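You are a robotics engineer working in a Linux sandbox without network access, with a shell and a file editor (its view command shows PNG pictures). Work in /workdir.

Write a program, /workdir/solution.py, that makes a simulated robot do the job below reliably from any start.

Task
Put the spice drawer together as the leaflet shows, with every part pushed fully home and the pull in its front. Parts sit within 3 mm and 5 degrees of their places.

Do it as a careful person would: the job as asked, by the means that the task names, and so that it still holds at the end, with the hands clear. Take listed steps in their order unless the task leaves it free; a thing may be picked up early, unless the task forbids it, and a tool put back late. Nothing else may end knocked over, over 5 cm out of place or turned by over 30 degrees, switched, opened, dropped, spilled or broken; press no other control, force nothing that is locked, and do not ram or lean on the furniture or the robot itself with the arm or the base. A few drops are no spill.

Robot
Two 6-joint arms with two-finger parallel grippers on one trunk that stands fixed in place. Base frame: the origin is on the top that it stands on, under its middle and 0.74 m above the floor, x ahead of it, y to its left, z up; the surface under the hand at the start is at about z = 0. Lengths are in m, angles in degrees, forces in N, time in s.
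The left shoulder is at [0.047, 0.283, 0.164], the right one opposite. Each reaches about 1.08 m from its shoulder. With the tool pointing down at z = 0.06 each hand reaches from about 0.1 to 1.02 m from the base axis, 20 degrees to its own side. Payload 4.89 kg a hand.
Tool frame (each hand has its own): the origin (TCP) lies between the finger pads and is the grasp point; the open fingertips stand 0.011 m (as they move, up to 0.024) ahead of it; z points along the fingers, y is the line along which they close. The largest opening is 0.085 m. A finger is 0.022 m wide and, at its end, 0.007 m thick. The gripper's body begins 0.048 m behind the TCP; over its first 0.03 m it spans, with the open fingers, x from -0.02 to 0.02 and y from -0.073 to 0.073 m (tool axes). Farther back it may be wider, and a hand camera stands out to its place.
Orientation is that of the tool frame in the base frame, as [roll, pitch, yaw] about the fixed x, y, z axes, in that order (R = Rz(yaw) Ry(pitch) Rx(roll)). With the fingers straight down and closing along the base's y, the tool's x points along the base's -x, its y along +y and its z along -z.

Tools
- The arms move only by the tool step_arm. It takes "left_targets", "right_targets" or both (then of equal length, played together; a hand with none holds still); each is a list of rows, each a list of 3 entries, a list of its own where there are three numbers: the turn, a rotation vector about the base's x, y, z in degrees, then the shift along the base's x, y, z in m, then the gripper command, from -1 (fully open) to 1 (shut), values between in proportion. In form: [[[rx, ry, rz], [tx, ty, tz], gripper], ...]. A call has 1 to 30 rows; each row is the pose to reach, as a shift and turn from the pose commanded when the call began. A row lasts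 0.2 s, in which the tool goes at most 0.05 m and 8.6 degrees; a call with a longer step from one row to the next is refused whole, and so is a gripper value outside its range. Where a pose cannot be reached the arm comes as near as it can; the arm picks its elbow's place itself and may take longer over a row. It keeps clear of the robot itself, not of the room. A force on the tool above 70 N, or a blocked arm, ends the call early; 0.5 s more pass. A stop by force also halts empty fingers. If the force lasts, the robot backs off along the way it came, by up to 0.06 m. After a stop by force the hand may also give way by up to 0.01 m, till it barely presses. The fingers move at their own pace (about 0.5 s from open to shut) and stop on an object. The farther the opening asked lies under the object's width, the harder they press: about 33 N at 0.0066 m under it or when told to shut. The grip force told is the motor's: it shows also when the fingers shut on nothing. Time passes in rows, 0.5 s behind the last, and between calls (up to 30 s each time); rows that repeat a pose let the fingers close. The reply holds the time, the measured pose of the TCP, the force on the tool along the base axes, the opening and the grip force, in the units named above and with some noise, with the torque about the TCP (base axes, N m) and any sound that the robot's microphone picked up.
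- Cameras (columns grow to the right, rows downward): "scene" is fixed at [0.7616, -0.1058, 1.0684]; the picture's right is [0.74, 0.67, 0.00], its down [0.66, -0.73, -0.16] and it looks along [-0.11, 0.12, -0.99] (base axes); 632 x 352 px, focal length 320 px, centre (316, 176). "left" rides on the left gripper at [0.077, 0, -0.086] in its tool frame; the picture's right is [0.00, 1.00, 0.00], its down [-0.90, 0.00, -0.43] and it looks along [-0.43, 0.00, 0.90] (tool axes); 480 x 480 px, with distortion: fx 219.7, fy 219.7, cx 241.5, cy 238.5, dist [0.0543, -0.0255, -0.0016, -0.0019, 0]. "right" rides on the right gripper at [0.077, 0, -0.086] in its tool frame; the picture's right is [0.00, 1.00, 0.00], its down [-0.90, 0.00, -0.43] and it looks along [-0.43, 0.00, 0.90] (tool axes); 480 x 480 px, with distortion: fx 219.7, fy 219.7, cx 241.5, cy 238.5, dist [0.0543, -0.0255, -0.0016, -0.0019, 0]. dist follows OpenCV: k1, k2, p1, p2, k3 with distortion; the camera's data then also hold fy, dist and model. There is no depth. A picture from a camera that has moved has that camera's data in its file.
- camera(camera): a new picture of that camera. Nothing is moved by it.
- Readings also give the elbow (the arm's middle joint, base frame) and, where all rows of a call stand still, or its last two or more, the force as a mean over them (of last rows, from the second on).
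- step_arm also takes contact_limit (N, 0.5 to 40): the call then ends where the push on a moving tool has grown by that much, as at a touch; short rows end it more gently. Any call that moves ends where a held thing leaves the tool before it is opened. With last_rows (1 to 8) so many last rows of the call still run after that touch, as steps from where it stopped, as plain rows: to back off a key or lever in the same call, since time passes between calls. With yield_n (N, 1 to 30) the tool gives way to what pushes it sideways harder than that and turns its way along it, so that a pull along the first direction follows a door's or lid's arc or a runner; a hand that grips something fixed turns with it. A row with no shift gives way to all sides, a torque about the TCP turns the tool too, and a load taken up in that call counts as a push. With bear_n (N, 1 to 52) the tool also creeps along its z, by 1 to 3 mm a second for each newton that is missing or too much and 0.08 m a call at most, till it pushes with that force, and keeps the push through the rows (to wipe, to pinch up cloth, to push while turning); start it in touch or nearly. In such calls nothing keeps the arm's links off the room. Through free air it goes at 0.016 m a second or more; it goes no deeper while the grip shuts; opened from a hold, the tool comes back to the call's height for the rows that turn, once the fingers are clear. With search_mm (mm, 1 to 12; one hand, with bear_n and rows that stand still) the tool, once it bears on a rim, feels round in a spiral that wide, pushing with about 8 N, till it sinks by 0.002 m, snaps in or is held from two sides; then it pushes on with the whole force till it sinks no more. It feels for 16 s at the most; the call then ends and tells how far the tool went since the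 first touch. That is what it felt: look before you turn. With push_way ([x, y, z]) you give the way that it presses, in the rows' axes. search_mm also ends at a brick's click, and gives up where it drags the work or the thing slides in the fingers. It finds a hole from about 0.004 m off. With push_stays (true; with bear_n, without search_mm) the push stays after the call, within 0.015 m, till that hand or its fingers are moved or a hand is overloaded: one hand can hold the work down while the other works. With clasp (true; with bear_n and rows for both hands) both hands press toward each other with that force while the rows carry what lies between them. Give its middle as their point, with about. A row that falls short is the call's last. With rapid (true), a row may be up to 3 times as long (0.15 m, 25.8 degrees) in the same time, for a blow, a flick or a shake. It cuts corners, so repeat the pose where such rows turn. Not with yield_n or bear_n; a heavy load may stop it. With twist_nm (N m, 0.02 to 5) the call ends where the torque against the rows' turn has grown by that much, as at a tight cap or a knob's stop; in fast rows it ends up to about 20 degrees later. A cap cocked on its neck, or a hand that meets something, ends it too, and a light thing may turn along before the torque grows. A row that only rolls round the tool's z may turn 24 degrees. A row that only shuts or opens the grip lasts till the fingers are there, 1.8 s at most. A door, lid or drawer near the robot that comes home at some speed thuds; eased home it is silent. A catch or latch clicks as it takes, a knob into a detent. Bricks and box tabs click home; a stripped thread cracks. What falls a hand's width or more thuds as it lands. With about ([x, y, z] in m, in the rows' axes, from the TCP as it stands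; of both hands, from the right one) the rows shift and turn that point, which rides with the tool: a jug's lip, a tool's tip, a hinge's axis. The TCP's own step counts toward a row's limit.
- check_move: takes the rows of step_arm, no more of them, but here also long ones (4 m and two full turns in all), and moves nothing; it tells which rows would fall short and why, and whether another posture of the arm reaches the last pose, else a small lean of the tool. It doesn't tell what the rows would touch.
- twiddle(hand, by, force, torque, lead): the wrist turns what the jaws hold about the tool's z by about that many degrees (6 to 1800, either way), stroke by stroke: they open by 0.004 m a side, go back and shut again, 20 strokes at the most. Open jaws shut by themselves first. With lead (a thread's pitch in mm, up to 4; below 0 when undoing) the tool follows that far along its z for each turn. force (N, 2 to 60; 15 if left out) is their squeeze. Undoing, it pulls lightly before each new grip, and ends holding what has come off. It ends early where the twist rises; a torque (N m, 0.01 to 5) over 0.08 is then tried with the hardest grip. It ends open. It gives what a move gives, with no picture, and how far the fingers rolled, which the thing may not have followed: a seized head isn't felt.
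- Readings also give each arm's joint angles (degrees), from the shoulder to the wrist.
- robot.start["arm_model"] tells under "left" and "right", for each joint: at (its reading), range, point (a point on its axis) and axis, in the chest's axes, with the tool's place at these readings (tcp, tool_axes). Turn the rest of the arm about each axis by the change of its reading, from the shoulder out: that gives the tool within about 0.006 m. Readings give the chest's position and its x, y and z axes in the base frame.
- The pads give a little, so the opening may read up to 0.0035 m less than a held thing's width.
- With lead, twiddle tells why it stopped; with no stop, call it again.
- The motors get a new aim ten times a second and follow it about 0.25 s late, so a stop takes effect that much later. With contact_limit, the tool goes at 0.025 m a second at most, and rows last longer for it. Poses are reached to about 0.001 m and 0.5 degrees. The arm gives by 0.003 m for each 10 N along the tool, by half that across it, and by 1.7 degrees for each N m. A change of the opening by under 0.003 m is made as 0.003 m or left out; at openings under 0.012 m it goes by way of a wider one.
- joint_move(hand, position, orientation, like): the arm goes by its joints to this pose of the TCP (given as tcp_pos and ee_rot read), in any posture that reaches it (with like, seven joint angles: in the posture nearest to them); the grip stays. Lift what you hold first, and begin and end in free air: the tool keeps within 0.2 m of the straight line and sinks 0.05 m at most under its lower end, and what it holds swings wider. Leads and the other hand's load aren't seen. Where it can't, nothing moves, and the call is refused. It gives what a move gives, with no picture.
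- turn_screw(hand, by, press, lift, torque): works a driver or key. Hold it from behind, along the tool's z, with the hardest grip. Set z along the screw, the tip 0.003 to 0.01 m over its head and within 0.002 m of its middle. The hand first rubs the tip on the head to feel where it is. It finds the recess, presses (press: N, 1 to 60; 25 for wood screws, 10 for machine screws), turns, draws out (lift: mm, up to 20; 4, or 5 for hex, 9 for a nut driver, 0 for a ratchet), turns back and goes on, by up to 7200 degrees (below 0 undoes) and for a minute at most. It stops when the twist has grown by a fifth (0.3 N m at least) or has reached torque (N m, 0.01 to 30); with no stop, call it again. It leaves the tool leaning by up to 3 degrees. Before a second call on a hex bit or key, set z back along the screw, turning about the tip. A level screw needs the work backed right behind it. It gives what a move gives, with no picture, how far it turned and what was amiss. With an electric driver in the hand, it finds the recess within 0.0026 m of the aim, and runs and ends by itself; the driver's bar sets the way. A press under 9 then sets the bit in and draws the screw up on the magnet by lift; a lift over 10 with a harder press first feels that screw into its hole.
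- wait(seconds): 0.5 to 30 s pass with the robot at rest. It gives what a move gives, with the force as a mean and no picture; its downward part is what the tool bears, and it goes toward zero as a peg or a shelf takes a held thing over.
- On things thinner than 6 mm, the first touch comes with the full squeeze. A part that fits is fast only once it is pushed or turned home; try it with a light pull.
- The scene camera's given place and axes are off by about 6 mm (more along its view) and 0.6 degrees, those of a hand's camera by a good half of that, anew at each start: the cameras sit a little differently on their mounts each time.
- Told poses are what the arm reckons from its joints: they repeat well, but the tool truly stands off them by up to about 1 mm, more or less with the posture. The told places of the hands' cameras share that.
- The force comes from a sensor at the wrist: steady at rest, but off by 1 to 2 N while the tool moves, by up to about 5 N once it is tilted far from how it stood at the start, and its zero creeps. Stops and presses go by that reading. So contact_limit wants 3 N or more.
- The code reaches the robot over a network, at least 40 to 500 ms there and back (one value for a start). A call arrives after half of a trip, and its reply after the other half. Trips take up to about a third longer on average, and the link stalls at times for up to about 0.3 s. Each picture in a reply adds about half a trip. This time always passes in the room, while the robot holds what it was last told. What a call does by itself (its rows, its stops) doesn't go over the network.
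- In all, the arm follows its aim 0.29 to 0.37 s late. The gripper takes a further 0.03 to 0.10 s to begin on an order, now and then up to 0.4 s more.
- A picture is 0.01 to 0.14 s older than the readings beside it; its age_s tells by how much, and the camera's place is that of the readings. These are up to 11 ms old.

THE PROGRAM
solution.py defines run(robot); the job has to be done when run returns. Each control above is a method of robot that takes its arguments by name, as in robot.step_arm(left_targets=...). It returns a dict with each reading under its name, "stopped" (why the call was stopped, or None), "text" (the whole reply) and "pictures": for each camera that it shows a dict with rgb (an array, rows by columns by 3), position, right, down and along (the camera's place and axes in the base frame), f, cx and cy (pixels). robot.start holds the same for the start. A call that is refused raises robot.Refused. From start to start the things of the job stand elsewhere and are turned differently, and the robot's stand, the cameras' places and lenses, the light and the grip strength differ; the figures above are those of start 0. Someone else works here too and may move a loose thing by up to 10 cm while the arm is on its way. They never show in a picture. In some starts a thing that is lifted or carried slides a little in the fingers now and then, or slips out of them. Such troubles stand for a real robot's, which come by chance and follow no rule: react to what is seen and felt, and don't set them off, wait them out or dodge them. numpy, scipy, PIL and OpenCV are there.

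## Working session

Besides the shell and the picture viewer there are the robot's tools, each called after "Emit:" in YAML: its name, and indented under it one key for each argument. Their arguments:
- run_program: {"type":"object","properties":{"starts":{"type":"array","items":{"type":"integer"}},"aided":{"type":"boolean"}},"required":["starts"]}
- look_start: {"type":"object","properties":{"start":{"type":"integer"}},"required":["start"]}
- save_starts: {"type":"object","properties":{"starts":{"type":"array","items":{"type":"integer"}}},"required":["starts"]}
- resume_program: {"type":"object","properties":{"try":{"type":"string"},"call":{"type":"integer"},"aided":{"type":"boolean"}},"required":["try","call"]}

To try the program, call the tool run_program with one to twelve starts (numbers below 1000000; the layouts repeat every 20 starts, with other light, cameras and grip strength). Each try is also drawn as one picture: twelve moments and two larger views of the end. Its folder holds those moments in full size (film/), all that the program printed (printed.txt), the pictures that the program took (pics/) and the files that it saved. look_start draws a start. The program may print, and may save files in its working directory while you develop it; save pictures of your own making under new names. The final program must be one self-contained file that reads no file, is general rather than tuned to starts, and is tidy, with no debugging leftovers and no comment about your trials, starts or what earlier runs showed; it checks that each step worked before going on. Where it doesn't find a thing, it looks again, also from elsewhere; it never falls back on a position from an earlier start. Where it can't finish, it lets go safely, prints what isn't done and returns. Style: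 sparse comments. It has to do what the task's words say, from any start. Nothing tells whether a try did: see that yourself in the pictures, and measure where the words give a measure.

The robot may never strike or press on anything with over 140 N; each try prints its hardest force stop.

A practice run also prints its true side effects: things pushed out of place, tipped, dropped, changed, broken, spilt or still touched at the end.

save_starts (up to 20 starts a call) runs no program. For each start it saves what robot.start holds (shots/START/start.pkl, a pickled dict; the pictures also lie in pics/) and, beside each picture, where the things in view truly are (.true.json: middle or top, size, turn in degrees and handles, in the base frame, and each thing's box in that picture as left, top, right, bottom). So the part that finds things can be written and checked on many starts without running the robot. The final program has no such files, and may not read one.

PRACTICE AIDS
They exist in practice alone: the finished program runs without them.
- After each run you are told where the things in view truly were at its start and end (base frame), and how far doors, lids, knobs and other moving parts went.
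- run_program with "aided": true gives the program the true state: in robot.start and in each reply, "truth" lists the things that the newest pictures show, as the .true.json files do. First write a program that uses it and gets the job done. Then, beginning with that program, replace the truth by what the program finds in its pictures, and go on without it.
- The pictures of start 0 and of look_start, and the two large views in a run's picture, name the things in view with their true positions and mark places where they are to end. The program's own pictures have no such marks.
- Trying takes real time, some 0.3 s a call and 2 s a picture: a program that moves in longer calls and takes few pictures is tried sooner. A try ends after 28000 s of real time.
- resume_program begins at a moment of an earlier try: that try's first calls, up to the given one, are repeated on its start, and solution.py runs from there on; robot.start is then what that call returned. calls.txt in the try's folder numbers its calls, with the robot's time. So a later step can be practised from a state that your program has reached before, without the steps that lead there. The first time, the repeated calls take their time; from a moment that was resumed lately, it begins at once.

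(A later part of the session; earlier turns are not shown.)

```bash
cd /workdir; cat src/c1_vision.py src/c2_search.py
```

```text
# ---------------------------------------------------------------- pictures and pose fitting

class Link:
    """A pose that a fit may adjust; it is drawn toward its anchor, or without one toward where it was."""

    def __init__(self, T, anchor=None):
        self.T, self.anchor = np.array(T, float), anchor


def chain_pose(chain):
    T = np.eye(4)
    for link in chain:
        T = T @ link.T
    return T


class Part(Link):
    """T is the pose on its parent: the base (None), an arm that holds it, or the drawer's front."""

    def __init__(self, name, shape, thickness=0.0, home=np.eye(4)):
        super().__init__(np.eye(4))
        self.name, self.shape, self.thickness, self.home = name, shape, thickness, home
        self.parent = self.grasp = self.source = self.stand = None
        self.known = False
        self.misses = []

    def chain(self, view=None):
        if self.parent is None:
            return [self]
        if isinstance(self.parent, Part):
            return self.parent.chain(view) + [self]
        return [view.tools[self.parent] if view else Link(self.parent.error @ self.parent.pose), self]

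    def pose(self, view=None):
        return chain_pose(self.chain(view))

    @property
    def middle(self):
        return apply(self.pose(), self.shape.middle)

    def attach(self, parent):
        T = self.pose()
        self.parent = parent
        self.T = inv(chain_pose(self.chain()[:-1])) @ T

    def play(self, deviations):
        """Six standard deviations along the parent's axes, restated along the part's own."""
        return np.sqrt(np.reshape(deviations, (2, 3)) ** 2 @ self.T[:3, :3] ** 2).ravel()


def camera_pose(picture):
    T = np.eye(4)
    T[:3, :3] = Rotation.from_matrix(np.array([picture[k] for k in ("right", "down", "along")]).T).as_matrix()
    T[:3, 3] = 1000 * np.asarray(picture["position"])
    return T


@cache
def hand_shape(width):
    """The room that a gripper and its wrist take, in the tool frame."""
    w, tip = width / 2, fingertip(width)
    solids = [box((-40, 40), (-45, 45), (-260, -70)), box((-20, 20), (-46, 46), (-70, -50)), box((40, 100), (-24, 24), (-135, -92))]
    for s in (1, -1):
        solids += [box((-11.5, 11.5), (s * (w - 0.3), s * (w + 8)), (tip - 39, tip + 0.5)),
                   box((-9, 9), (s * w, s * (w + 13.5)), (tip - 39, tip - 9)),
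                   np.vstack([box((-20, 20), (s * (w + 2), s * (w + 27)), (tip - 60, tip - 44)),
                              box((-14, 14), (s * (w + 2), s * (w + 15)), (tip - 36,)),
                              box((-20, 20), (s * 8, s * (62 + 0.28 * w)), (-85, -60))])]
    return Shape(solids, spacing=15)


def pads_shape(width):
    pad = np.vstack([box((-11, 8), (0, 6.45), (-37.3, 0.3)), box((11,), (1.3, 6.45), (-37.3, -3.4))]) + (0, width / 2, fingertip(width))
    return Shape([pad, pad * (1, -1, 1)], spacing=1.0)


def fingertip(width):
    """How far the fingertips stand ahead of the TCP."""
    return np.sqrt(57.15 ** 2 - (width / 2 - 5.3) ** 2) - 33.4


class View:
    """A picture with the poses of the camera and of both hands."""

    def __init__(self, picture, arm, tools, hands):
        self.picture, self.rgb = picture, np.asarray(picture["rgb"])
        self.ycc = cv2.GaussianBlur(cv2.cvtColor(self.rgb.astype(np.float32), cv2.COLOR_RGB2YCrCb), (0, 0), 0.6)
        self.size = np.array(self.rgb.shape[1::-1])
        self.focal = np.array([picture["f"], picture.get("fy", picture["f"])])
        self.centre = np.array([picture["cx"], picture["cy"]])
        self.dist = picture.get("dist", np.zeros(5))
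        self.arm, self.tools, self.hands = arm, tools, hands
        self.chain = [tools[arm], arm.seat, Link(arm.mount)] if arm else [Link(camera_pose(picture))]

    def pose(self):
        return chain_pose(self.chain)

    def pixels(self, q):
        """Pixels of points given in the camera's frame; far outside the picture for points that it can't see."""
        depth = np.maximum(q[..., 2], 1e-3)
        x, y = np.clip(q[..., 0] / depth, -1.5, 1.5), np.clip(q[..., 1] / depth, -1.5, 1.5)
        k1, k2, p1, p2, k3 = self.dist
        r = np.minimum(x * x + y * y, 2.6)
        f = 1 + r * (k1 + r * (k2 + r * k3))
        uv = np.stack([x * f + 2 * p1 * x * y + p2 * (r + 2 * x * x), y * f + p1 * (r + 2 * y * y) + 2 * p2 * x * y], -1)
        return np.where(q[..., 2:] > 5, uv * self.focal + self.centre, -1000)

    def inside(self, uv, border=4):
        return ((uv > border) & (uv < self.size - 1 - border)).all(-1)

    def clear(self, points, parts):
        """Which of the points (base frame) neither a part nor a hand hides."""
        eye = self.pose()[:3, 3]
        left = np.arange(len(points))
        blocks = [(self.hands[a], self.tools[a].T, 0.7) for a in self.hands] + [(p.shape, p.pose(self), 0) for p in parts]
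        for shape, T, margin in blocks:
            local = inv(T)
            e, p = apply(local, eye), apply(local, points[left])
            way = p - e
            t = np.clip(way @ (shape.middle - e) / (way * way).sum(1), 0, 1)
            near = np.nonzero(norm(e + t[:, None] * way - shape.middle) < norm(shape.high - shape.middle) + 1)[0]
            left = np.delete(left, near[shape.hides(e, p[near], margin)])
        clear = np.zeros(len(points), bool)
        clear[left] = True
        return clear

    def edges(self, wanted, parts):
        """Per wanted part, the edge samples that should show here: pixels, normals, and which lie well apart from other edges."""
        camera = self.pose()
        found = []
        for part in wanted:
            shape, T = part.shape, part.pose(self)
            facing = np.einsum("nkd,nd->nk", shape.faces, apply(inv(T), camera[:3, 3]) - shape.points) > 0
            uv = self.pixels(apply(inv(camera) @ T, shape.points))
            i = np.nonzero(self.inside(uv) & ((facing[:, 0] != facing[:, 1]) | (facing[:, 0] & shape.sharp)))[0]
            i = i[self.clear(apply(T, shape.points[i]), parts)]
            along = self.pixels(apply(inv(camera) @ T, shape.points[i] + 0.1 * shape.ways[i])) - uv[i]
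            found.append((part, i, uv[i], along[:, ::-1] * (-1, 1) / np.maximum(norm(along), 1e-9)[:, None]))
        uv, normal = (np.vstack([f[k] for f in found]) for k in (2, 3))
        a, b = cKDTree(uv).query_pairs(4.5, output_type="ndarray").T
        alike = (normal[a] * normal[b]).sum(1)
        gap = np.abs(((uv[a] - uv[b]) * (normal[a] + np.sign(alike)[:, None] * normal[b])).sum(1)) / 2
        beside = (gap > 0.4) & (gap < 3) & (np.abs(alike) > 0.9)
        alone = ~np.isin(np.arange(len(uv)), np.r_[a[beside], b[beside]])
        alone = np.split(alone, np.cumsum([len(f[1]) for f in found])[:-1])
        return [(*f, a) for f, a in zip(found, alone) if len(a) > 2]

    @cached_property
    def edge_distances(self):
        """For twelve directions, how far each pixel is from an edge that runs that way."""
        dx, dy = (cv2.Sobel(self.ycc, cv2.CV_32F, *d) for d in ((1, 0), (0, 1)))
        edge = cv2.Canny(dx.astype(np.int16), dy.astype(np.int16), 18, 36, L2gradient=True) > 0
        way = np.degrees(np.arctan2(2 * (dx * dy).sum(2), (dx * dx - dy * dy).sum(2))) + 180
        return np.array([cv2.distanceTransform((~edge | (np.abs(wrap(way - 30 * k)) > 32)).astype(np.uint8), cv2.DIST_L2, 3)
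                         for k in range(12)])

    def edge_gap(self, q, further):
        """Pixels from each point (camera frame) to the nearest edge that runs toward the further point."""
        uv = self.pixels(q)
        way = self.pixels(further) - uv
        k = np.round(np.degrees(np.arctan2(way[..., 1], way[..., 0])) / 15).astype(int) % 12
        u, v = np.moveaxis(np.clip(np.round(uv).astype(int), 0, self.size - 1), -1, 0)
        return np.where(self.inside(uv), self.edge_distances[k, v, u], 9)

    def offsets(self, uv, normal, reach):
        """Signed distance in pixels to the likeliest edge along each normal, and that edge's strength."""
        s = np.arange(-reach - 1, reach + 1.01, 0.25)
        profile = 0
        for k in (-1, 0, 1):
            m = ((uv + k * normal[:, ::-1] * (1, -1))[:, None] + s[:, None] * normal[:, None]).astype(np.float32)
            profile = profile + cv2.remap(self.ycc, m[..., 0], m[..., 1], cv2.INTER_CUBIC, borderMode=cv2.BORDER_REPLICATE) / 3
        slope, s = norm(profile[:, 4:] - profile[:, :-4]), s[2:-2]
        mid = slope[:, 1:-1]
        score = ((mid >= slope[:, :-2]) & (mid > slope[:, 2:])) * np.minimum(mid, 20 + 0.2 * mid) * np.exp(-0.5 * (s[1:-1] / reach) ** 2)
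        best, rows = score.argmax(1) + 1, np.arange(len(uv))
        a, b, c = (slope[rows, best + k] for k in (-1, 0, 1))
        seen = score.max(1) > 2.5
        return np.where(seen, s[best] + 0.125 * (a - c) / np.minimum(a - 2 * b + c, -1e-6), reach), b * seen


def fit(views, wanted, parts, free, reaches=(4, 2.5, 1.5, 1.5)):
    """Moves the free links (link: its six standard deviations) until the wanted parts' edges lie on those in the views.

    Returns for each wanted part the share of its edges that are met, the few cross edges counting for more,
    and how many samples could be seen."""
    links = list(free)
    before = [link.T if link.anchor is None else link.anchor for link in links]
    stiffness = 1 / np.concatenate([free[link] for link in links]).astype(float) ** 2
    for reach in reaches:
        moved = [inv(T) @ link.T for T, link in zip(before, links)]
        H = np.diag(stiffness)
        g = -stiffness * np.concatenate([np.r_[T[:3, 3], turn_of(T)] for T in moved])
        tally = {part: np.zeros((2, 3)) for part in wanted}
        for view in views:
            camera = view.pose()
            for part, i, uv, normal, alone in view.edges(wanted, parts):
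                error, strength = view.offsets(uv, normal, reach)
                axis = np.abs(part.shape.ways[i]).argmax(1)
                tally[part] += np.bincount(axis, alone & (np.abs(error) < 0.8) & (strength > 5), 3), np.bincount(axis, alone, 3)
                weight = np.minimum(strength / 15, 1) ** 2 / (1 + (4 * error / reach) ** 2) ** 2 / (0.4 * reach) ** 2
                weight[~alone] *= 0.25
                world = apply(part.pose(view), part.shape.points[i])
                q = apply(inv(camera), world)
                slope = np.stack([((view.pixels(q + 0.01 * d) - uv) * normal).sum(1) for d in np.eye(3)], 1) / 0.01
                slope = slope @ camera[:3, :3].T
                J = np.zeros((len(i), len(g)))
                for chain, sign in ((part.chain(view), 1), (view.chain, -1)):
                    for n, link in enumerate(chain):
                        if link in free:
                            frame = chain_pose(chain[:n + 1])
                            local, k = slope @ frame[:3, :3], 6 * links.index(link)
                            J[:, k:k + 6] += sign * np.c_[local, np.radians(np.cross(apply(inv(frame), world), local))]
                H += J.T @ (J * weight[:, None])
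                g += J.T @ (weight * error)
        for link, step in zip(links, np.linalg.solve(H, g).reshape(-1, 6)):
            link.T = link.T @ pose(step[:3], step[3:])
    return {part: ((met / np.sqrt(count + 1)).sum() / max(np.sqrt(count).sum(), 1), count.sum()) for part, (met, count) in tally.items()}


# ---------------------------------------------------------------- searching

RESTING = (1.5, 1.5, 0.2, 0.1, 0.1, 1.5)
FALLEN = (1.5, 1.5, 1.5, 2, 2, 1.5)
STEADY = (1, 1, 1, 0.1, 0.1, 0.1)
HELD = (0.4, 0.4, 0.4, 0.3, 0.3, 0.3)
SLID = (1.5, 0.4, 1.5, 0.3, 1.5, 0.3)
ROCKING = (0, 0, 0, 0.7, 0, 0)


def grid(counts):
    return np.array(list(product(*(range(-n, n + 1) for n in counts))), float)


def scan(views, wanted, parts, link, span, step, frame=np.eye(4), blur=3.0):
    """Tries a grid of moves of the link about a frame on it, leaves it where the edges agree best and returns that score."""
    samples, of_camera = [], link in views[0].chain
    for view in views:
        points, ways, to_camera = [], [], np.eye(4)
        for part, i, *_ in view.edges(wanted, parts):
            if not of_camera:
                chain = part.chain(view)
                to_camera = inv(view.pose()) @ chain_pose(chain[:chain.index(link) + 1]) @ frame
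            T = inv(view.pose() @ to_camera) @ part.pose(view)
            points.append(apply(T, part.shape.points[i]))
            ways.append(part.shape.ways[i] @ T[:3, :3].T)
        if points:
            every = 1 + sum(map(len, points)) // 140
            samples.append((view, to_camera, np.vstack(points)[::every], np.vstack(ways)[::every], every))
    if not samples:
        return 0.0
    step = np.repeat(step, 3)
    moves, around = grid(np.round(span / step).astype(int)) * step, grid(np.sign(span).astype(int))
    for blur in (blur, 0.6 * blur, 0.35 * blur):
        score = 0
        for view, to_camera, points, ways, every in samples:
            T = to_camera @ pose(moves[:, :3], moves[:, 3:])
            score = score + every * np.exp(-0.5 * (view.edge_gap(apply(T, points), apply(T, points + ways)) / blur) ** 2).sum(1)
        best, step = moves[np.argsort(-score)[:12]], step * 0.4
        moves = (best[:, None] + around * step).reshape(-1, 6)
    move = frame @ pose(best[0, :3], best[0, 3:]) @ inv(frame)
    link.T = link.T @ (inv(move) if of_camera else move)
    return score.max() / sum(every * len(points) for _, _, points, _, every in samples)


def edge_field(views, parts, low, high, z, scale):
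    """Edges of all views laid onto a level plane, as doubled directions; those that truly lie in the plane add up."""
    x, y = np.meshgrid(np.arange(low[0], high[0], scale), np.arange(low[1], high[1], scale))
    points = np.dstack([x, y, np.full(x.shape, z)])
    field, total = 0, 1e-6
    for view in views:
        q = apply(inv(view.pose()), points)
        uv = view.pixels(q).astype(np.float32)
        coarse = points[2::4, 2::4] - (0, 0, 2)
        clear = view.clear(coarse.reshape(-1, 3), parts).reshape(coarse.shape[:2]).astype(np.float32)
        weight = view.inside(uv) * cv2.resize(clear, x.shape[::-1]) / np.maximum(norm(q), 250) ** 2
        flat = cv2.GaussianBlur(cv2.remap(view.ycc, uv[..., 0], uv[..., 1], cv2.INTER_LINEAR), (0, 0), 0.5)
        dx, dy = (cv2.Sobel(flat, cv2.CV_32F, *d, scale=0.125) for d in ((1, 0), (0, 1)))
        tensor = np.dstack([(dx * dx - dy * dy).sum(2), 2 * (dx * dy).sum(2)])
        field = field + tensor * (weight / ((dx * dx + dy * dy).sum(2) + 40))[..., None]
        total = total + weight
    return (field / total[..., None]).astype(np.float32)


def candidates(views, parts, shape, rest, low, high, scale=2.0, count=4):
    """The likeliest places, but for a half turn, of a shape that rests as given with its middle between two corners."""
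    points, ways, height = shape.outline(rest)
    radius = int(norm(points[:, :2]).max() / scale) + 2
    low, high = low - radius * scale, high + radius * scale
    field = edge_field(views, parts, low, high, height, scale)
    doubled = 2 * np.arctan2(ways[:, 0], -ways[:, 1])
    yaws = np.arange(0, 180, np.clip(130 / radius, 1.5, 10))
    scores = []
    for yaw in yaws:
        template = np.zeros((2 * radius + 1, 2 * radius + 1, 2), np.float32)
        u, v = np.round(apply(at(yaw=yaw), points)[:, :2] / scale + radius).astype(int).T
        np.add.at(template, (v, u), np.c_[np.cos(doubled + np.radians(2 * yaw)), np.sin(doubled + np.radians(2 * yaw))] / len(points))
        scores.append(cv2.matchTemplate(field, template, cv2.TM_CCORR))
    score, best = np.max(scores, 0), np.argmax(scores, 0)
    found = []
    for _ in range(count):
        v, u = np.unravel_index(score.argmax(), score.shape)
        found.append(at(*(low + scale * (radius + np.array([u, v]))), 0, yaws[best[v, u]]))
        score[max(v - 5, 0):v + 6, max(u - 5, 0):u + 6] = -1
    return found


def level_frame(part):
    return inv(part.pose()) @ at(*part.middle, yaw_of(part.pose()))


def overlaps(shape, T, others):
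    core = apply(T, 0.6 * shape.points + 0.4 * shape.middle)
    return any(other.shape.holds(apply(inv(other.pose()), core)).mean() > 0.3 for other in others)


def best_views(views, point, count=4):
    seeing = [v for v in views if v.inside(v.pixels(apply(inv(v.pose()), point)), 20) and v.clear(point[None], [])[0]]
    return sorted(seeing, key=lambda v: norm(v.pose()[:3, 3] - point))[:count]


def trial(views, part, parts, play, reaches=(4, 3, 2, 1.5)):
    """Fits the part alone and tells how well it then explains the views, from 0 to 1."""
    tools = {link: link.T for view in views for link in view.tools.values()}
    share, count = fit(views, [part], parts, {part: part.play(play), **dict.fromkeys(tools, STEADY)}, reaches)[part]
    for link in tools:
        link.T = tools[link]
    return share * count / (count + 20)


def track(views, part, parts, span, plays, frame, middle=np.eye(4)):
    """Fits the part where it is expected and where a scan about a frame on it leads; the latter has to be clearly better."""
    expected = part.T
    scan(views, [part], parts, part, (0, 1, 0, 0, 0, 0), (2.5, 2.5), frame)
    near = trial(views, part, parts, plays[0], (2.5, 1.5, 1.5)), part.T
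    part.T = expected @ frame @ middle @ inv(frame)
    scan(views, [part], parts, part, span, (2.5, 2.5), frame)
    wide = trial(views, part, parts, plays[1], (2.5, 1.5, 1.5)), part.T
    part.T = wide[1] if wide[0] > near[0] + 0.07 else near[1]


def face_the_dado(views, part, parts):
    """Turns the standing back round if the notch in its top edge shows on the other side."""
    spots = apply(part.pose(), [(x, y, BACK.high[2] + 0.2) for x in (3, -3) for y in (0, -8, 8)])
    contrast = np.zeros(2)
    for view in views:
        uv = view.pixels(apply(inv(view.pose()), spots))
        if view.inside(uv).all() and view.clear(spots, parts).all():
            colours = np.array([cv2.getRectSubPix(view.ycc, (1, 1), tuple(p))[0, 0] for p in uv]).reshape(2, 3, 3)
            contrast += norm(colours[:, 0] - colours[:, 1:].mean(1))
    if contrast[1] > contrast[0]:
        part.T = part.T @ at(yaw=180)


def search(views, part, others, rests, low, high, askew=False):
    """Puts the part where it explains the views best, and tells how sure that is, from 0 to 1."""
    tries, results, parts = [], [], others + [part]
    for rest in rests:
        for place, half in product(candidates(views, others, part.shape, rest, low, high), (0, 180)):
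            part.T = place @ at(yaw=half) @ rest
            near = best_views(views, part.middle)
            if near and not overlaps(part.shape, part.T, others):
                tries.append((scan(near, [part], parts, part, (3, 3, 0, 0, 0, 2), (3, 2), inv(rest)), part.T, near))
    for _, T, near in sorted(tries, key=lambda t: -t[0])[:12 if askew else 6]:
        part.T = T
        results.append((trial(near, part, parts, RESTING), part.T))
        if askew and max(r[0] for r in results) < 0.8:
            part.T = T
            for span in ((3, 3, 9, 20, 20, 0), (6, 6, 6, 4, 4, 4)):
                scan(near, [part], parts, part, span, (3, 4), level_frame(part))
            results.append((trial(near, part, parts, FALLEN) - 0.04, part.T))
    sure, part.T = max((r for r in results if not overlaps(part.shape, r[1], others)), key=lambda r: r[0], default=(0.0, part.T))
    if part.shape is BACK:
        face_the_dado(best_views(views, part.middle), part, others)
    return sure


def paper_only(picture):
    """The picture with all that is bright and colourless in white, print included, and the rest in black."""
    rgb = np.asarray(picture["rgb"], np.float32)
    paper = (rgb.min(2) > 0.62 * np.percentile(rgb, 99)) & (rgb.min(2) > 0.8 * rgb.max(2))
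    mask = cv2.morphologyEx(paper.astype(np.uint8), cv2.MORPH_CLOSE, np.ones((7, 7)))
    return dict(picture, rgb=np.dstack([200 * cv2.morphologyEx(mask, cv2.MORPH_OPEN, np.ones((5, 5)))] * 3))
```

```bash
cd /workdir; cat src/e_scene.py src/f_handle.py
```

```text
# ---------------------------------------------------------------- keeping track of the parts

SEATED = (0.5, 0.8, 0.1, 0.2, 0.1, 0.8)


def recognised(met, parts, least):
    share, count = np.array([met[part] for part in parts]).T
    return count.sum() > 25 and share @ count / count.sum() > least and (share[count > 60] > least - 0.2).all()


def midway(a, b):
    """The level frame between two points whose y points to the first."""
    return at(*(a + b) / 2, np.degrees(np.arctan2(*(a - b)[1::-1])) - 90)


def ways_to_lie(shape):
    if shape in (SLAT, PULL):
        turns = [(0, 0, 0)] + [(0, -18, 0), (0, 90, 0)] * (shape is PULL)
    else:
        turns = np.outer((0, 90, -90, 45, -45), np.eye(3)[(shape.high - shape.low).argmax()])
    return [shape.resting(turn) for turn in turns]


class Bench:
    """Where the board, the leaflet and the parts are, and the looking that finds it out."""

    def __init__(self, robot):
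        self.rig = Rig(robot)
        self.arms = self.rig.arms
        self.board, self.leaflet = Part("board", BOARD), Part("leaflet", LEAFLET)
        self.front = Part("front", FRONT, 18)
        self.sides = {s: Part(f"{name} side", SIDES[s], 10, at(-5, s * SIDE_Y)) for s, name in ((1, "right"), (-1, "left"))}
        self.slats = [Part(f"{name} slat", SLAT, 48, at(-9 - (k + 0.5) * SLAT_WIDTH, 0, SLAT_Z))
                      for k, name in enumerate(("first", "second", "third"))]
        self.back = Part("back", BACK, 10, at(BACK_DADO - 5))
        self.long = Part("long divider", LONG, 6, at(CROSS_DADO - 5, 0, FLOOR_Z, 90))
        self.short = Part("short divider", SHORT, 6, at(CROSS_DADO - 5, 0, FLOOR_Z))
        self.pull = Part("pull", PULL, 26, at(16, 0, HOLE_Z))
        self.parts = [self.front, *self.sides.values(), *self.slats, self.back, self.long, self.short, self.pull]
        self.easel = None

    @property
    def known(self):
        return [part for part in self.parts if part.known]

    @property
    def loose(self):
        """The parts outside the drawer, and its front, the largest first."""
        return sorted((part for part in self.parts if part.parent is None), key=lambda part: -norm(part.shape.high - part.shape.low))

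    @property
    def drawer(self):
        return [self.front] + [part for part in self.parts if part.parent is self.front]

    def across(self, x, z):
        """The frame midway between like points of the two sides."""
        return midway(*(apply(side.pose(), (x, 0, z)) for side in self.sides.values()))

    def spread(self, x):
        """How far each side stands out from its place, this far behind the front."""
        return {s: s * apply(side.T, (x, 0, 0))[1] - SIDE_Y for s, side in self.sides.items()}

    def place_of(self, part):
        """Where a part between the sides belongs as these stand now."""
        if part is self.long:
            return midway(apply(self.back.pose(), (1, 0, FLOOR_Z)), apply(self.front.T, (-5.1, 0, FLOOR_Z)))
        return self.across(part.home[0, 3] + 5, part.home[2, 3])

    def is_home(self, part, tolerance):
        off = inv(part.home) @ part.T
        askew = np.degrees(np.arccos(min(off[0, 0], 1))) if part is self.pull else norm(turn_of(off))
        miss = apply(off, part.shape.middle) - part.shape.middle
        return abs(miss[2]) < 1.5 and norm(miss) < tolerance and askew < 4.5

    def park(self, arm):
        T = hand(330, 240 * arm.side, 640)
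        if distance(arm.aim, T) > 5:
            arm.travel(T, rest=0)

    def easiest(self, arm, poses, beside=None):
        """The first of the poses that keeps the arm clear of the leaflet and the other arm, else the one that comes nearest to it."""
        return min(poses, key=lambda T: arm.strain(T, self.easel, beside))

    def watch(self, arm, x, y, aside, z, lean):
        """Takes a hand where its camera sees the work, leaning in from its own side."""
        s = arm.side
        poses = [self.front.T @ at(x + 30, y, z + 15 * k, 3 * k * s) @ hand(-30 - 25 * k, (aside + 10 * k) * s, 0, 0, -lean * s) for k in range(8)]
        arm.travel(self.easiest(arm, poses, arm.other.pose), 0)

    def calibrate(self):
        """Finds where each hand's camera sits from how it sees the finger pads."""
        for arm in self.arms:
            pads = Part("pads", pads_shape(arm.width))
            pads.parent = arm
            bare = View(self.rig.state["pictures"][arm.name], arm, {arm: Link(arm.pose)}, {})
            scan([bare], [pads], [pads], arm.seat, (12, 12, 15, 0, 0, 0), (3, 1), arm.mount, blur=4)
            fit([bare], [pads], [pads], {arm.seat: (3, 3, 3, 0.1, 0.1, 0.1)})

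    def find_leaflet(self, papers, span, step):
        scan(papers, [self.leaflet], [self.leaflet], self.leaflet, span, step, blur=5)
        self.easel = cKDTree(apply(self.leaflet.T, EASEL))

    def survey(self, attempt):
        """Finds the board, the leaflet and the parts, and with them how the hands' cameras are turned."""
        for arm in self.arms:
            arm.travel(hand(520 + 20 * attempt, 220 * arm.side, 480, (15 * attempt - 135) * arm.side))
        views = self.rig.views(*self.arms)
        papers = [View(paper_only(view.picture), view.arm, view.tools, view.hands) for view in views]
        place = candidates(views, [], BOARD, np.eye(4), np.array([200, -400]), np.array([900, 400]), 8.0, 1)[0]
        self.board.T = place @ at(yaw=180 * (place[0, 0] < 0))
        self.leaflet.T = self.board.T @ at(-340)
        self.find_leaflet(papers, (84, 204, 0, 0, 0, 28), (12, 4))

        views += self.tour(0)
        scan(views, [self.board], [self.board], self.board, (15, 15, 0, 0, 0, 3), (3, 1), blur=4)
        free = {self.board: (5, 5, 0.3, 0.05, 0.05, 1)}
        free.update({arm.seat: (0.05, 0.05, 0.05, 0.5, 0.5, 0.5) for arm in self.arms})
        free.update({view.tools[view.arm]: STEADY for view in views})
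        met = fit(views, [self.board], [self.board], free, (6, 5, 4, 4, 2.5, 2.5, 1.5, 1.5))
        self.board.known = recognised(met, [self.board], 0.5)
        if not self.board.known:
            raise Trouble("the kit's board was not found")
        self.find_leaflet(papers, (16, 16, 0, 0, 0, 3), (4, 1))
        corners = apply(self.board.T, BOARD.corners)[:, :2]
        for part in self.loose:
            laid_out = at(z=RAIL_TOP if part.shape is SLAT else BOARD_TOP) @ part.shape.resting((0, 0, 0))
            part.known = search(views, part, self.known, [laid_out], corners.min(0), corners.max(0)) > 0.6
        free.update({part: part.play(RESTING) for part in self.known})
        fit(views, self.known + [self.board], self.known + [self.board], free, (2.5, 1.5, 1.5))
        for part in self.known:
            part.stand = part.T

    def tour(self, x):
        """Views of the whole board from along a line on it; a hand leans where its arm would else touch the leaflet."""
        views = []
        for arm in self.arms:
            s = arm.side
            self.park(arm.other)
            for T in (hand(0, 250 * s, 175, 90 * s), hand(-10, 250 * s, 175), hand(10, 70 * s, 150, 0, -30 * s), hand(0, 130 * s, 175, -90 * s)):
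                leaning = [self.board.T @ pose((x, 290 * s, 0), (lean * s, 0, 0)) @ at(y=-290 * s) @ T for lean in (0, 10, 20)]
                T = self.easiest(arm, leaning)
                if arm.strain(T, self.easel) < 12:
                    arm.travel(T)
                    views += self.rig.views(arm)
        return views

    def seek(self, wanted):
        """Looks over the board again, and searches on and around it for what is no longer where it was."""
        views, corners = [], apply(self.board.T, BOARD.corners)[:, :2]
        for x in (0, 80, -50):
            views += self.tour(x)
            for part in self.loose:
                near = best_views(views, part.middle)
                if part.known and near:
                    scan(near, [part], self.known, part, (6, 6, 0, 0, 0, 4), (3, 2), level_frame(part))
                    part.known = trial(near, part, self.known, RESTING) > 0.55
            for part in self.loose:
                if not part.known:
                    others = [other for other in self.known + [self.board] if other.parent is not part]
                    rests = [at(z=z) @ rest for z in (BOARD_TOP, RAIL_TOP + 2, 0, 61) for rest in ways_to_lie(part.shape)]
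                    part.known = search(views, part, others, rests, corners.min(0) - 100, corners.max(0) + 100, askew=True) > 0.55
            if wanted.known and self.front.known:
                return
        raise Trouble(f"the {wanted.name if self.front.known else 'front'} can't be found")

    def refine(self, views, wanted, reaches=(4, 3, 2, 1.5, 1.5)):
        free = {link: STEADY for link in views[0].tools.values()}
        for part in wanted:
            free[part] = part.play(RESTING if part.parent is None else SEATED if part.parent is self.front else HELD)
        met = fit(views, wanted, self.known, free, reaches)
        for view in views:
            view.arm.error = view.tools[view.arm].T @ inv(view.arm.pose)
        return met

    def align(self, views, wanted):
        """Roughly takes out of each view how far its hand stands off its told pose."""
        for view in views:
            scan([view], wanted, self.known, view.tools[view.arm], (3, 3, 1.5, 0, 0, 0), (1.5, 1), view.arm.mount)

    def look_at_loose(self, arm, part):
        views = self.rig.views(arm)
        track(views, part, self.known, (15, 15, 0, 0, 0, 10), (RESTING, RESTING), level_frame(part))
        part.known = recognised(self.refine(views, [part]), [part], 0.55)
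        if not part.known:
            raise Trouble(f"the {part.name} is no longer where it was")

    def track_held(self, views, part):
        if part.shape is SLAT:
            track(views, part, self.known, (10, 1, 3, 8, 15, 0), np.add((HELD, SLID), ROCKING), inv(part.T) @ at(z=part.grasp[2, 3] - 3))
        else:
            track(views, part, self.known, (10, 1, 15, 0, 20, 0), (HELD, SLID), inv(part.T) @ at(z=8), at(z=10))

    def check_hold(self, met, part):
        slide = part.T @ part.grasp
        if not recognised(met, [part], 0.5):
            part.T = inv(part.grasp)
        elif abs(slide[0, 3]) < 9 and -4 < slide[2, 3] < 3 + 0.3 * part.shape.high[2] and (np.abs(turn_of(slide)[:2]) < (6, 12)).all():
            return
        raise Trouble(f"the {part.name} has slid in the fingers")

    def look_at_drawer(self, new=None, span=None, hidden=False):
        """Both hands look at the drawer and at what one of them holds; tells whether a newly set part is within a span of its place."""
        views = self.rig.views(*self.arms)
        self.front.T = at(*self.front.T[:2, 3], BOARD_TOP, yaw_of(self.front.T))
        for part in self.drawer[1:]:
            place = part.home if part in self.sides.values() else part.T
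            part.T = at(*place[:2, 3], part.home[2, 3], yaw_of(part.T))
        held, old = [arm.held for arm in self.arms if arm.held and not hidden], [part for part in self.drawer if part is not new]
        expected, pivot = self.front.T, at(-60 * (len(self.drawer) > 1))
        if scan(views, old, self.known, self.front, (18, 12, 0, 0, 0, 6), (3, 1.5), pivot) < 0.55:
            self.front.T = expected
            scan(views, old, self.known, self.front, (48, 36, 0, 0, 0, 14), (4, 2), pivot, blur=4)
        self.align(views, old)
        self.refine(views, old, (6, 5, 4, 2.5))
        for part in old[3:9]:
            off = inv(self.place_of(part)) @ part.pose()
            part.T = inv(self.front.T) @ self.place_of(part) @ at(*np.clip(off[:2, 3], -1, 1), 0, np.clip(yaw_of(off), -0.4, 0.4))
        for part in held:
            self.track_held(views, part)
        if new:
            plays = (HELD, SLID) if span[2] else (SEATED, np.where(span, 1.5, SEATED))
            track(views, new, self.known, span, plays, at(*new.shape.middle))
        met = self.refine(views, self.drawer + held, (3, 2, 1.5, 1.5))
        if not recognised(met, old[:3], 0.55):
            raise Trouble("the drawer is not as it was")
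        for part in held:
            self.check_hold(met, part)
        return new and recognised(met, [new], 0.45)


# ---------------------------------------------------------------- taking parts and putting them down

def turns_alike(shape):
    """Turns that leave a part looking the same."""
    return [(0, 0, 0)] + [(0, 0, 180)] * (shape in (SLAT, LONG, SHORT)) + [(15, 0, 0), (-15, 0, 0)] * (shape is PULL)


def has_room(T, opening, points):
    return not hand_shape(opening).holds(apply(inv(T), points), -1.5).any()


class Handler(Bench):
    def grasps(self, part, arm):
        """Poses of the tool on the part from which it can be set in, the best first."""
        across = -90 * arm.side
        if part is self.pull:
            return [pose((13, 0, 0), (0, pitch, 0)) @ hand(z=fingertip(26) - depth) for pitch, depth in ((0, 7), (-10, 4))]
        if part is self.short:
            return [hand(0, y * arm.side, 32, across) for y in (22, -22)]
        if part in self.sides.values():
            return [hand(x, 0, 42) for x in (-43, -60)]
        z = {FRONT: 48, BACK: 40, LONG: 32, SLAT: fingertip(48) - 2}[part.shape]
        return [hand(0, y, z, -90 if part is self.long else across) for y in (0, 16, -16) + (30, -30) * (part is not self.long)]

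    def edge_holds(self, part, grasp):
        """Holds across the height of a board that lies flat; they leave the grasp free for the other hand."""
        if part.shape in (SLAT, PULL):
            return []
        height, ends = part.shape.high[2], apply(inv(grasp), part.shape.corners)[:, 0]
        spots = [*np.arange(ends.max() - 13, 55, -25), *np.arange(ends.min() + 13, -55, 25)]
        return [grasp @ pose((x, 0, grasp[2, 3] - height / 2), (face, 0, 0)) @ at(z=part.thickness / 2 - fingertip(height), yaw=spin)
                for x, face, spin in product(spots, (90, -90), (0, 180))]

    def letting_go(self, part, grasp):
        """The tool's pose at the drawer when the part is let go."""
        return self.front.T @ (at(SIDE_END + 15, 0, SLAT_Z) if part.shape is SLAT else part.home) @ grasp

    def bracing(self, arm, part, grasp):
        """The pose in which the shut fingers keep the drawer from sliding away as the other hand pushes the part in."""
        x, out = (9, 1) if part.shape is SLAT else (SIDE_END + 5, -1)
        poses = [self.front.T @ pose((x + out * gap, 0, z), (0, out * lean, 0)) @ pose(turn=(-aside * arm.side, 0, 0))
                 @ hand(z=fingertip(0), heading=-90 * arm.side)
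                 for (gap, z, lean), aside in product(((9, 10, 20), (10.5, 14, 12), (12, 22, 6), (13, 25, 1)), (0, 10, 20))]
        return self.easiest(arm, poses, self.letting_go(part, grasp))

    def fitting_strain(self, arm, part, grasp):
        T = self.letting_go(part, grasp)
        strain = arm.strain(T, self.easel)
        if part.shape in (SLAT, PULL):
            strain += arm.other.strain(self.bracing(arm.other, part, grasp), self.easel, T)
        return strain

    def off_the_floor(self, T, width):
        """The tool pose drawn back till the fingertips clear what the parts lie on."""
        tips = apply(T, box((-11, 11), (-width / 2 - 7, width / 2 + 7), (fingertip(width),)))
        floor = BOARD_TOP * BOARD.holds(apply(inv(self.board.T), tips) * (1, 1, 0) + (0, 0, 1), -12).any()
        return T @ at(z=max(floor + 0.9 - tips[:, 2].min(), 0) / T[2, 2])

    def around(self, part):
        """Points on all that a hand or the part may run into."""
        return np.vstack([apply(other.pose(), other.shape.points) for other in self.known + [self.leaflet] if other is not part]
                         + [apply(other.stand, STANDS[other.shape]) for other in self.parts[1:] if other.stand is not None])

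    def choose(self, part):
        """The easiest way to take the part: an arm, its hold, the grip's width and spare opening, and the other hand's grasp if it takes over."""
        around, options = self.around(part), []
        for fitter in self.arms:
            for rank, grasp in enumerate(self.grasps(part, fitter)):
                ways = [(fitter, grasp, part.thickness)] + [(fitter.other, hold, part.shape.high[2]) for hold in self.edge_holds(part, grasp)]
                fitting = 30 * self.fitting_strain(fitter, part, grasp) + 150 * rank
                for (arm, hold, width), turn in product(ways, turns_alike(part.shape)):
                    place = part.T @ pose(turn=turn)
                    if (place @ hold)[2, 2] > -0.6:
                        continue
                    T = self.off_the_floor(place @ hold, width)
                    if not (has_room(T, width, around) and has_room(T, width + 9, around)):
                        continue
                    spare = 24 if has_room(T, width + 24, around) else 9
                    aside = arm.side * apply(inv(self.board.T), part.middle)[1]
                    cost = fitting + 30 * arm.strain(T, self.easel) + abs(turn[0]) + 0.3 * (abs(arm.twist(T)) - aside) + 600 * T[2, 2]
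                    cost += 300 * (arm is not fitter) - 10 * spare + 500 * sum(norm(T[:3, 3] - miss) < 9 for miss in part.misses)
                    options.append((cost, place, arm, inv(place) @ T, width, spare, None if arm is fitter else grasp))
        if not options:
            self.drag(part)
            raise Trouble(f"the {part.name} lay so that it could not be taken")
        _, part.T, *way = min(options, key=lambda option: option[0])
        return way

    def drag(self, part):
        """Presses the shut fingertips on the part and draws it toward free room."""
        def crowding(shift):
            swept = sum(part.shape.holds(apply(inv(pose(k * shift) @ part.T), around), -1).sum() for k in np.linspace(0.1, 1, 10))
            beyond = np.abs(apply(inv(self.board.T), part.middle + shift)[:2]) - BOARD.high[:2] + 40
            return swept + 100 * np.exp(-tall.query(points + shift)[0] / 25).mean() + max(*beyond, 0)
        around, points = self.around(part), apply(part.T, part.shape.points)
        tall = cKDTree(around[around[:, 2] > RAIL_TOP + 5])
        shift = min((apply(at(yaw=yaw), (way, 0, 0)) for yaw in range(0, 360, 15) for way in (30, 60)), key=crowding)
        reach = 0.6 * (points[norm(points - part.middle).argmax()] - part.middle)
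        touches = [hand(*(part.middle + k * reach)[:2], points[:, 2].max() + fingertip(0), heading)
                   for k in (0, 0.5, -0.5, 1, -1) for heading in range(0, 360, 30)]
        options = [(arm, T) for T in touches for arm in self.arms if has_room(T, 0, around) and arm.strain(T, self.easel) < 15]
        if options:
            arm, T = options[0]
            self.park(arm.other)
            arm.travel(at(z=10) @ T, 0)
            part.known = False
            if arm.go(at(z=points[:, 2].min() - points[:, 2].max()) @ T, pace=3, contact_limit=4):
                arm.shift(shift, pace=5, bear_n=5)
            arm.aim, arm.adrift = arm.pose, True

    def pick(self, part):
        arm, part.grasp, width, spare, final = self.choose(part)
        self.park(arm.other)
        arm.travel(part.T @ part.grasp @ at(z=-55), width + spare)
        self.look_at_loose(arm, part)
        T = inv(arm.error) @ part.T @ part.grasp
        arm.go(T @ at(z=-45))
        if arm.go(T, pace=5, rest=1, contact_limit=6):
            if norm(arm.pose[:3, 3] - T[:3, 3]) > 3:
                part.misses.append(T[:3, 3])
                raise Trouble(f"the fingers met something beside the {part.name}")
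            arm.go(arm.pose @ at(z=-1))
        arm.grip(part, width)
        part.source = arm.pose @ part.T
        self.withdraw(arm)
        if final is not None:
            self.hand_over(part, final)

    def depth(self, part):
        """How far a slat is in the grooves, or the pull in its hole."""
        x, y, z = apply(inv(self.front.T), part.middle)
        if part.shape is SLAT and x < 0 and abs(y) < 10 and z < 14:
            return x + SLAT_WIDTH / 2 - SIDE_END
        return 28 - x if part is self.pull and norm((x - 16, y, z - HOLE_Z)) < 20 else -np.inf

    def withdraw(self, arm):
        """Lifts what the hand holds; a slat or the pull is first drawn out of the drawer."""
        out = self.depth(arm.held) + 12
        if out > 0:
            arm.shift((out if arm.held is self.pull else -out) * self.front.T[:3, 0], pace=5, contact_limit=20)
        arm.shift((0, 0, 16), pace=8)

    def meeting(self, part, grasp):
        """A pose in the air at which one hand can hold the part and the other can get to the grasp."""
        def strain(T):
            gives, takes = T @ part.grasp, T @ grasp
            strains = [taker.strain(takes @ at(z=z), self.easel, gives) + giver.strain(gives @ at(z=z), self.easel) for z in (-130, 0)]
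            return max(strains) + 0.02 * (abs(taker.twist(takes)) + abs(giver.twist(gives)))
        giver, taker = part.parent, part.parent.other
        offers = [self.board.T @ hand(*place, heading, lean) @ inv(grasp)
                  for *place, heading, lean in product((0, 100), (160, -160, 0), (200, 300), range(0, 360, 30), (45, -45))]
        for T in sorted(offers, key=strain)[:20]:
            first, second = giver.route(T @ part.grasp), taker.route(T @ grasp @ at(z=-130)) + [T @ grasp]
            reply = self.rig.robot.check_move(**giver.rows(first + first[-1:] * len(second)), **taker.rows([taker.aim] * len(first) + second))
            if "fall short" not in reply["text"]:
                return T
        raise Trouble(f"the hands can't meet with the {part.name}")

    def hand_over(self, part, grasp):
        """Turns a board that was taken up flat toward the other hand, which takes it in the grasp."""
        giver, taker = part.parent, part.parent.other
        offer = self.meeting(part, grasp)
        giver.travel(offer @ part.grasp, rest=0)
        taker.travel(offer @ grasp @ at(z=-130), part.thickness + 24, rest=0)
        try:
            taker.go(offer @ grasp @ at(z=-55), rest=3)
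            views = self.rig.views(*self.arms)
            self.track_held(views, part)
            self.align(views, [part])
            self.check_hold(self.refine(views, [part]), part)
            if taker.go(inv(taker.error) @ part.pose() @ grasp, pace=5, rest=1, contact_limit=6):
                raise Trouble(f"the {part.name} could not be handed over")
            taker.grip(part, part.thickness)
        except Trouble:
            taker.go(offer @ grasp @ at(z=-130), pace=15)
            raise
        giver.held, part.T, part.grasp = None, inv(grasp), grasp
        part.source = part.source if part.stand is None else part.stand
        giver.set_opening(giver.held_width + 20)
        giver.go(giver.aim @ at(z=-100), pace=15)

    def put_down(self, arm):
        """Takes what the hand holds back to where it came from, feeling for the gap between the blocks that held it."""
        part = arm.held
        if self.depth(part) > 8:
            part.source = part.pose()
        else:
            self.withdraw(arm)
            arm.shift((0, 0, max(130 - arm.aim[2, 3], 0)), pace=15)
            self.park(arm.other)
            T = part.source @ inv(part.T)
            arm.travel(at(z=50) @ T, rest=0)
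            for y in (0, 2, -2, 0):
                arm.go(at(z=max(arm.aim[2, 3] - T[2, 3], 0) + 4) @ T @ at(y=y))
                arm.go(at(z=-1) @ T @ at(y=y), pace=4, rest=1, contact_limit=4)
                if arm.pose[2, 3] < T[2, 3] + 5:
                    break
        arm.let_go()
        part.T = part.source
        for gap in (3.5, 12):
            arm.set_opening(arm.held_width + gap)
```

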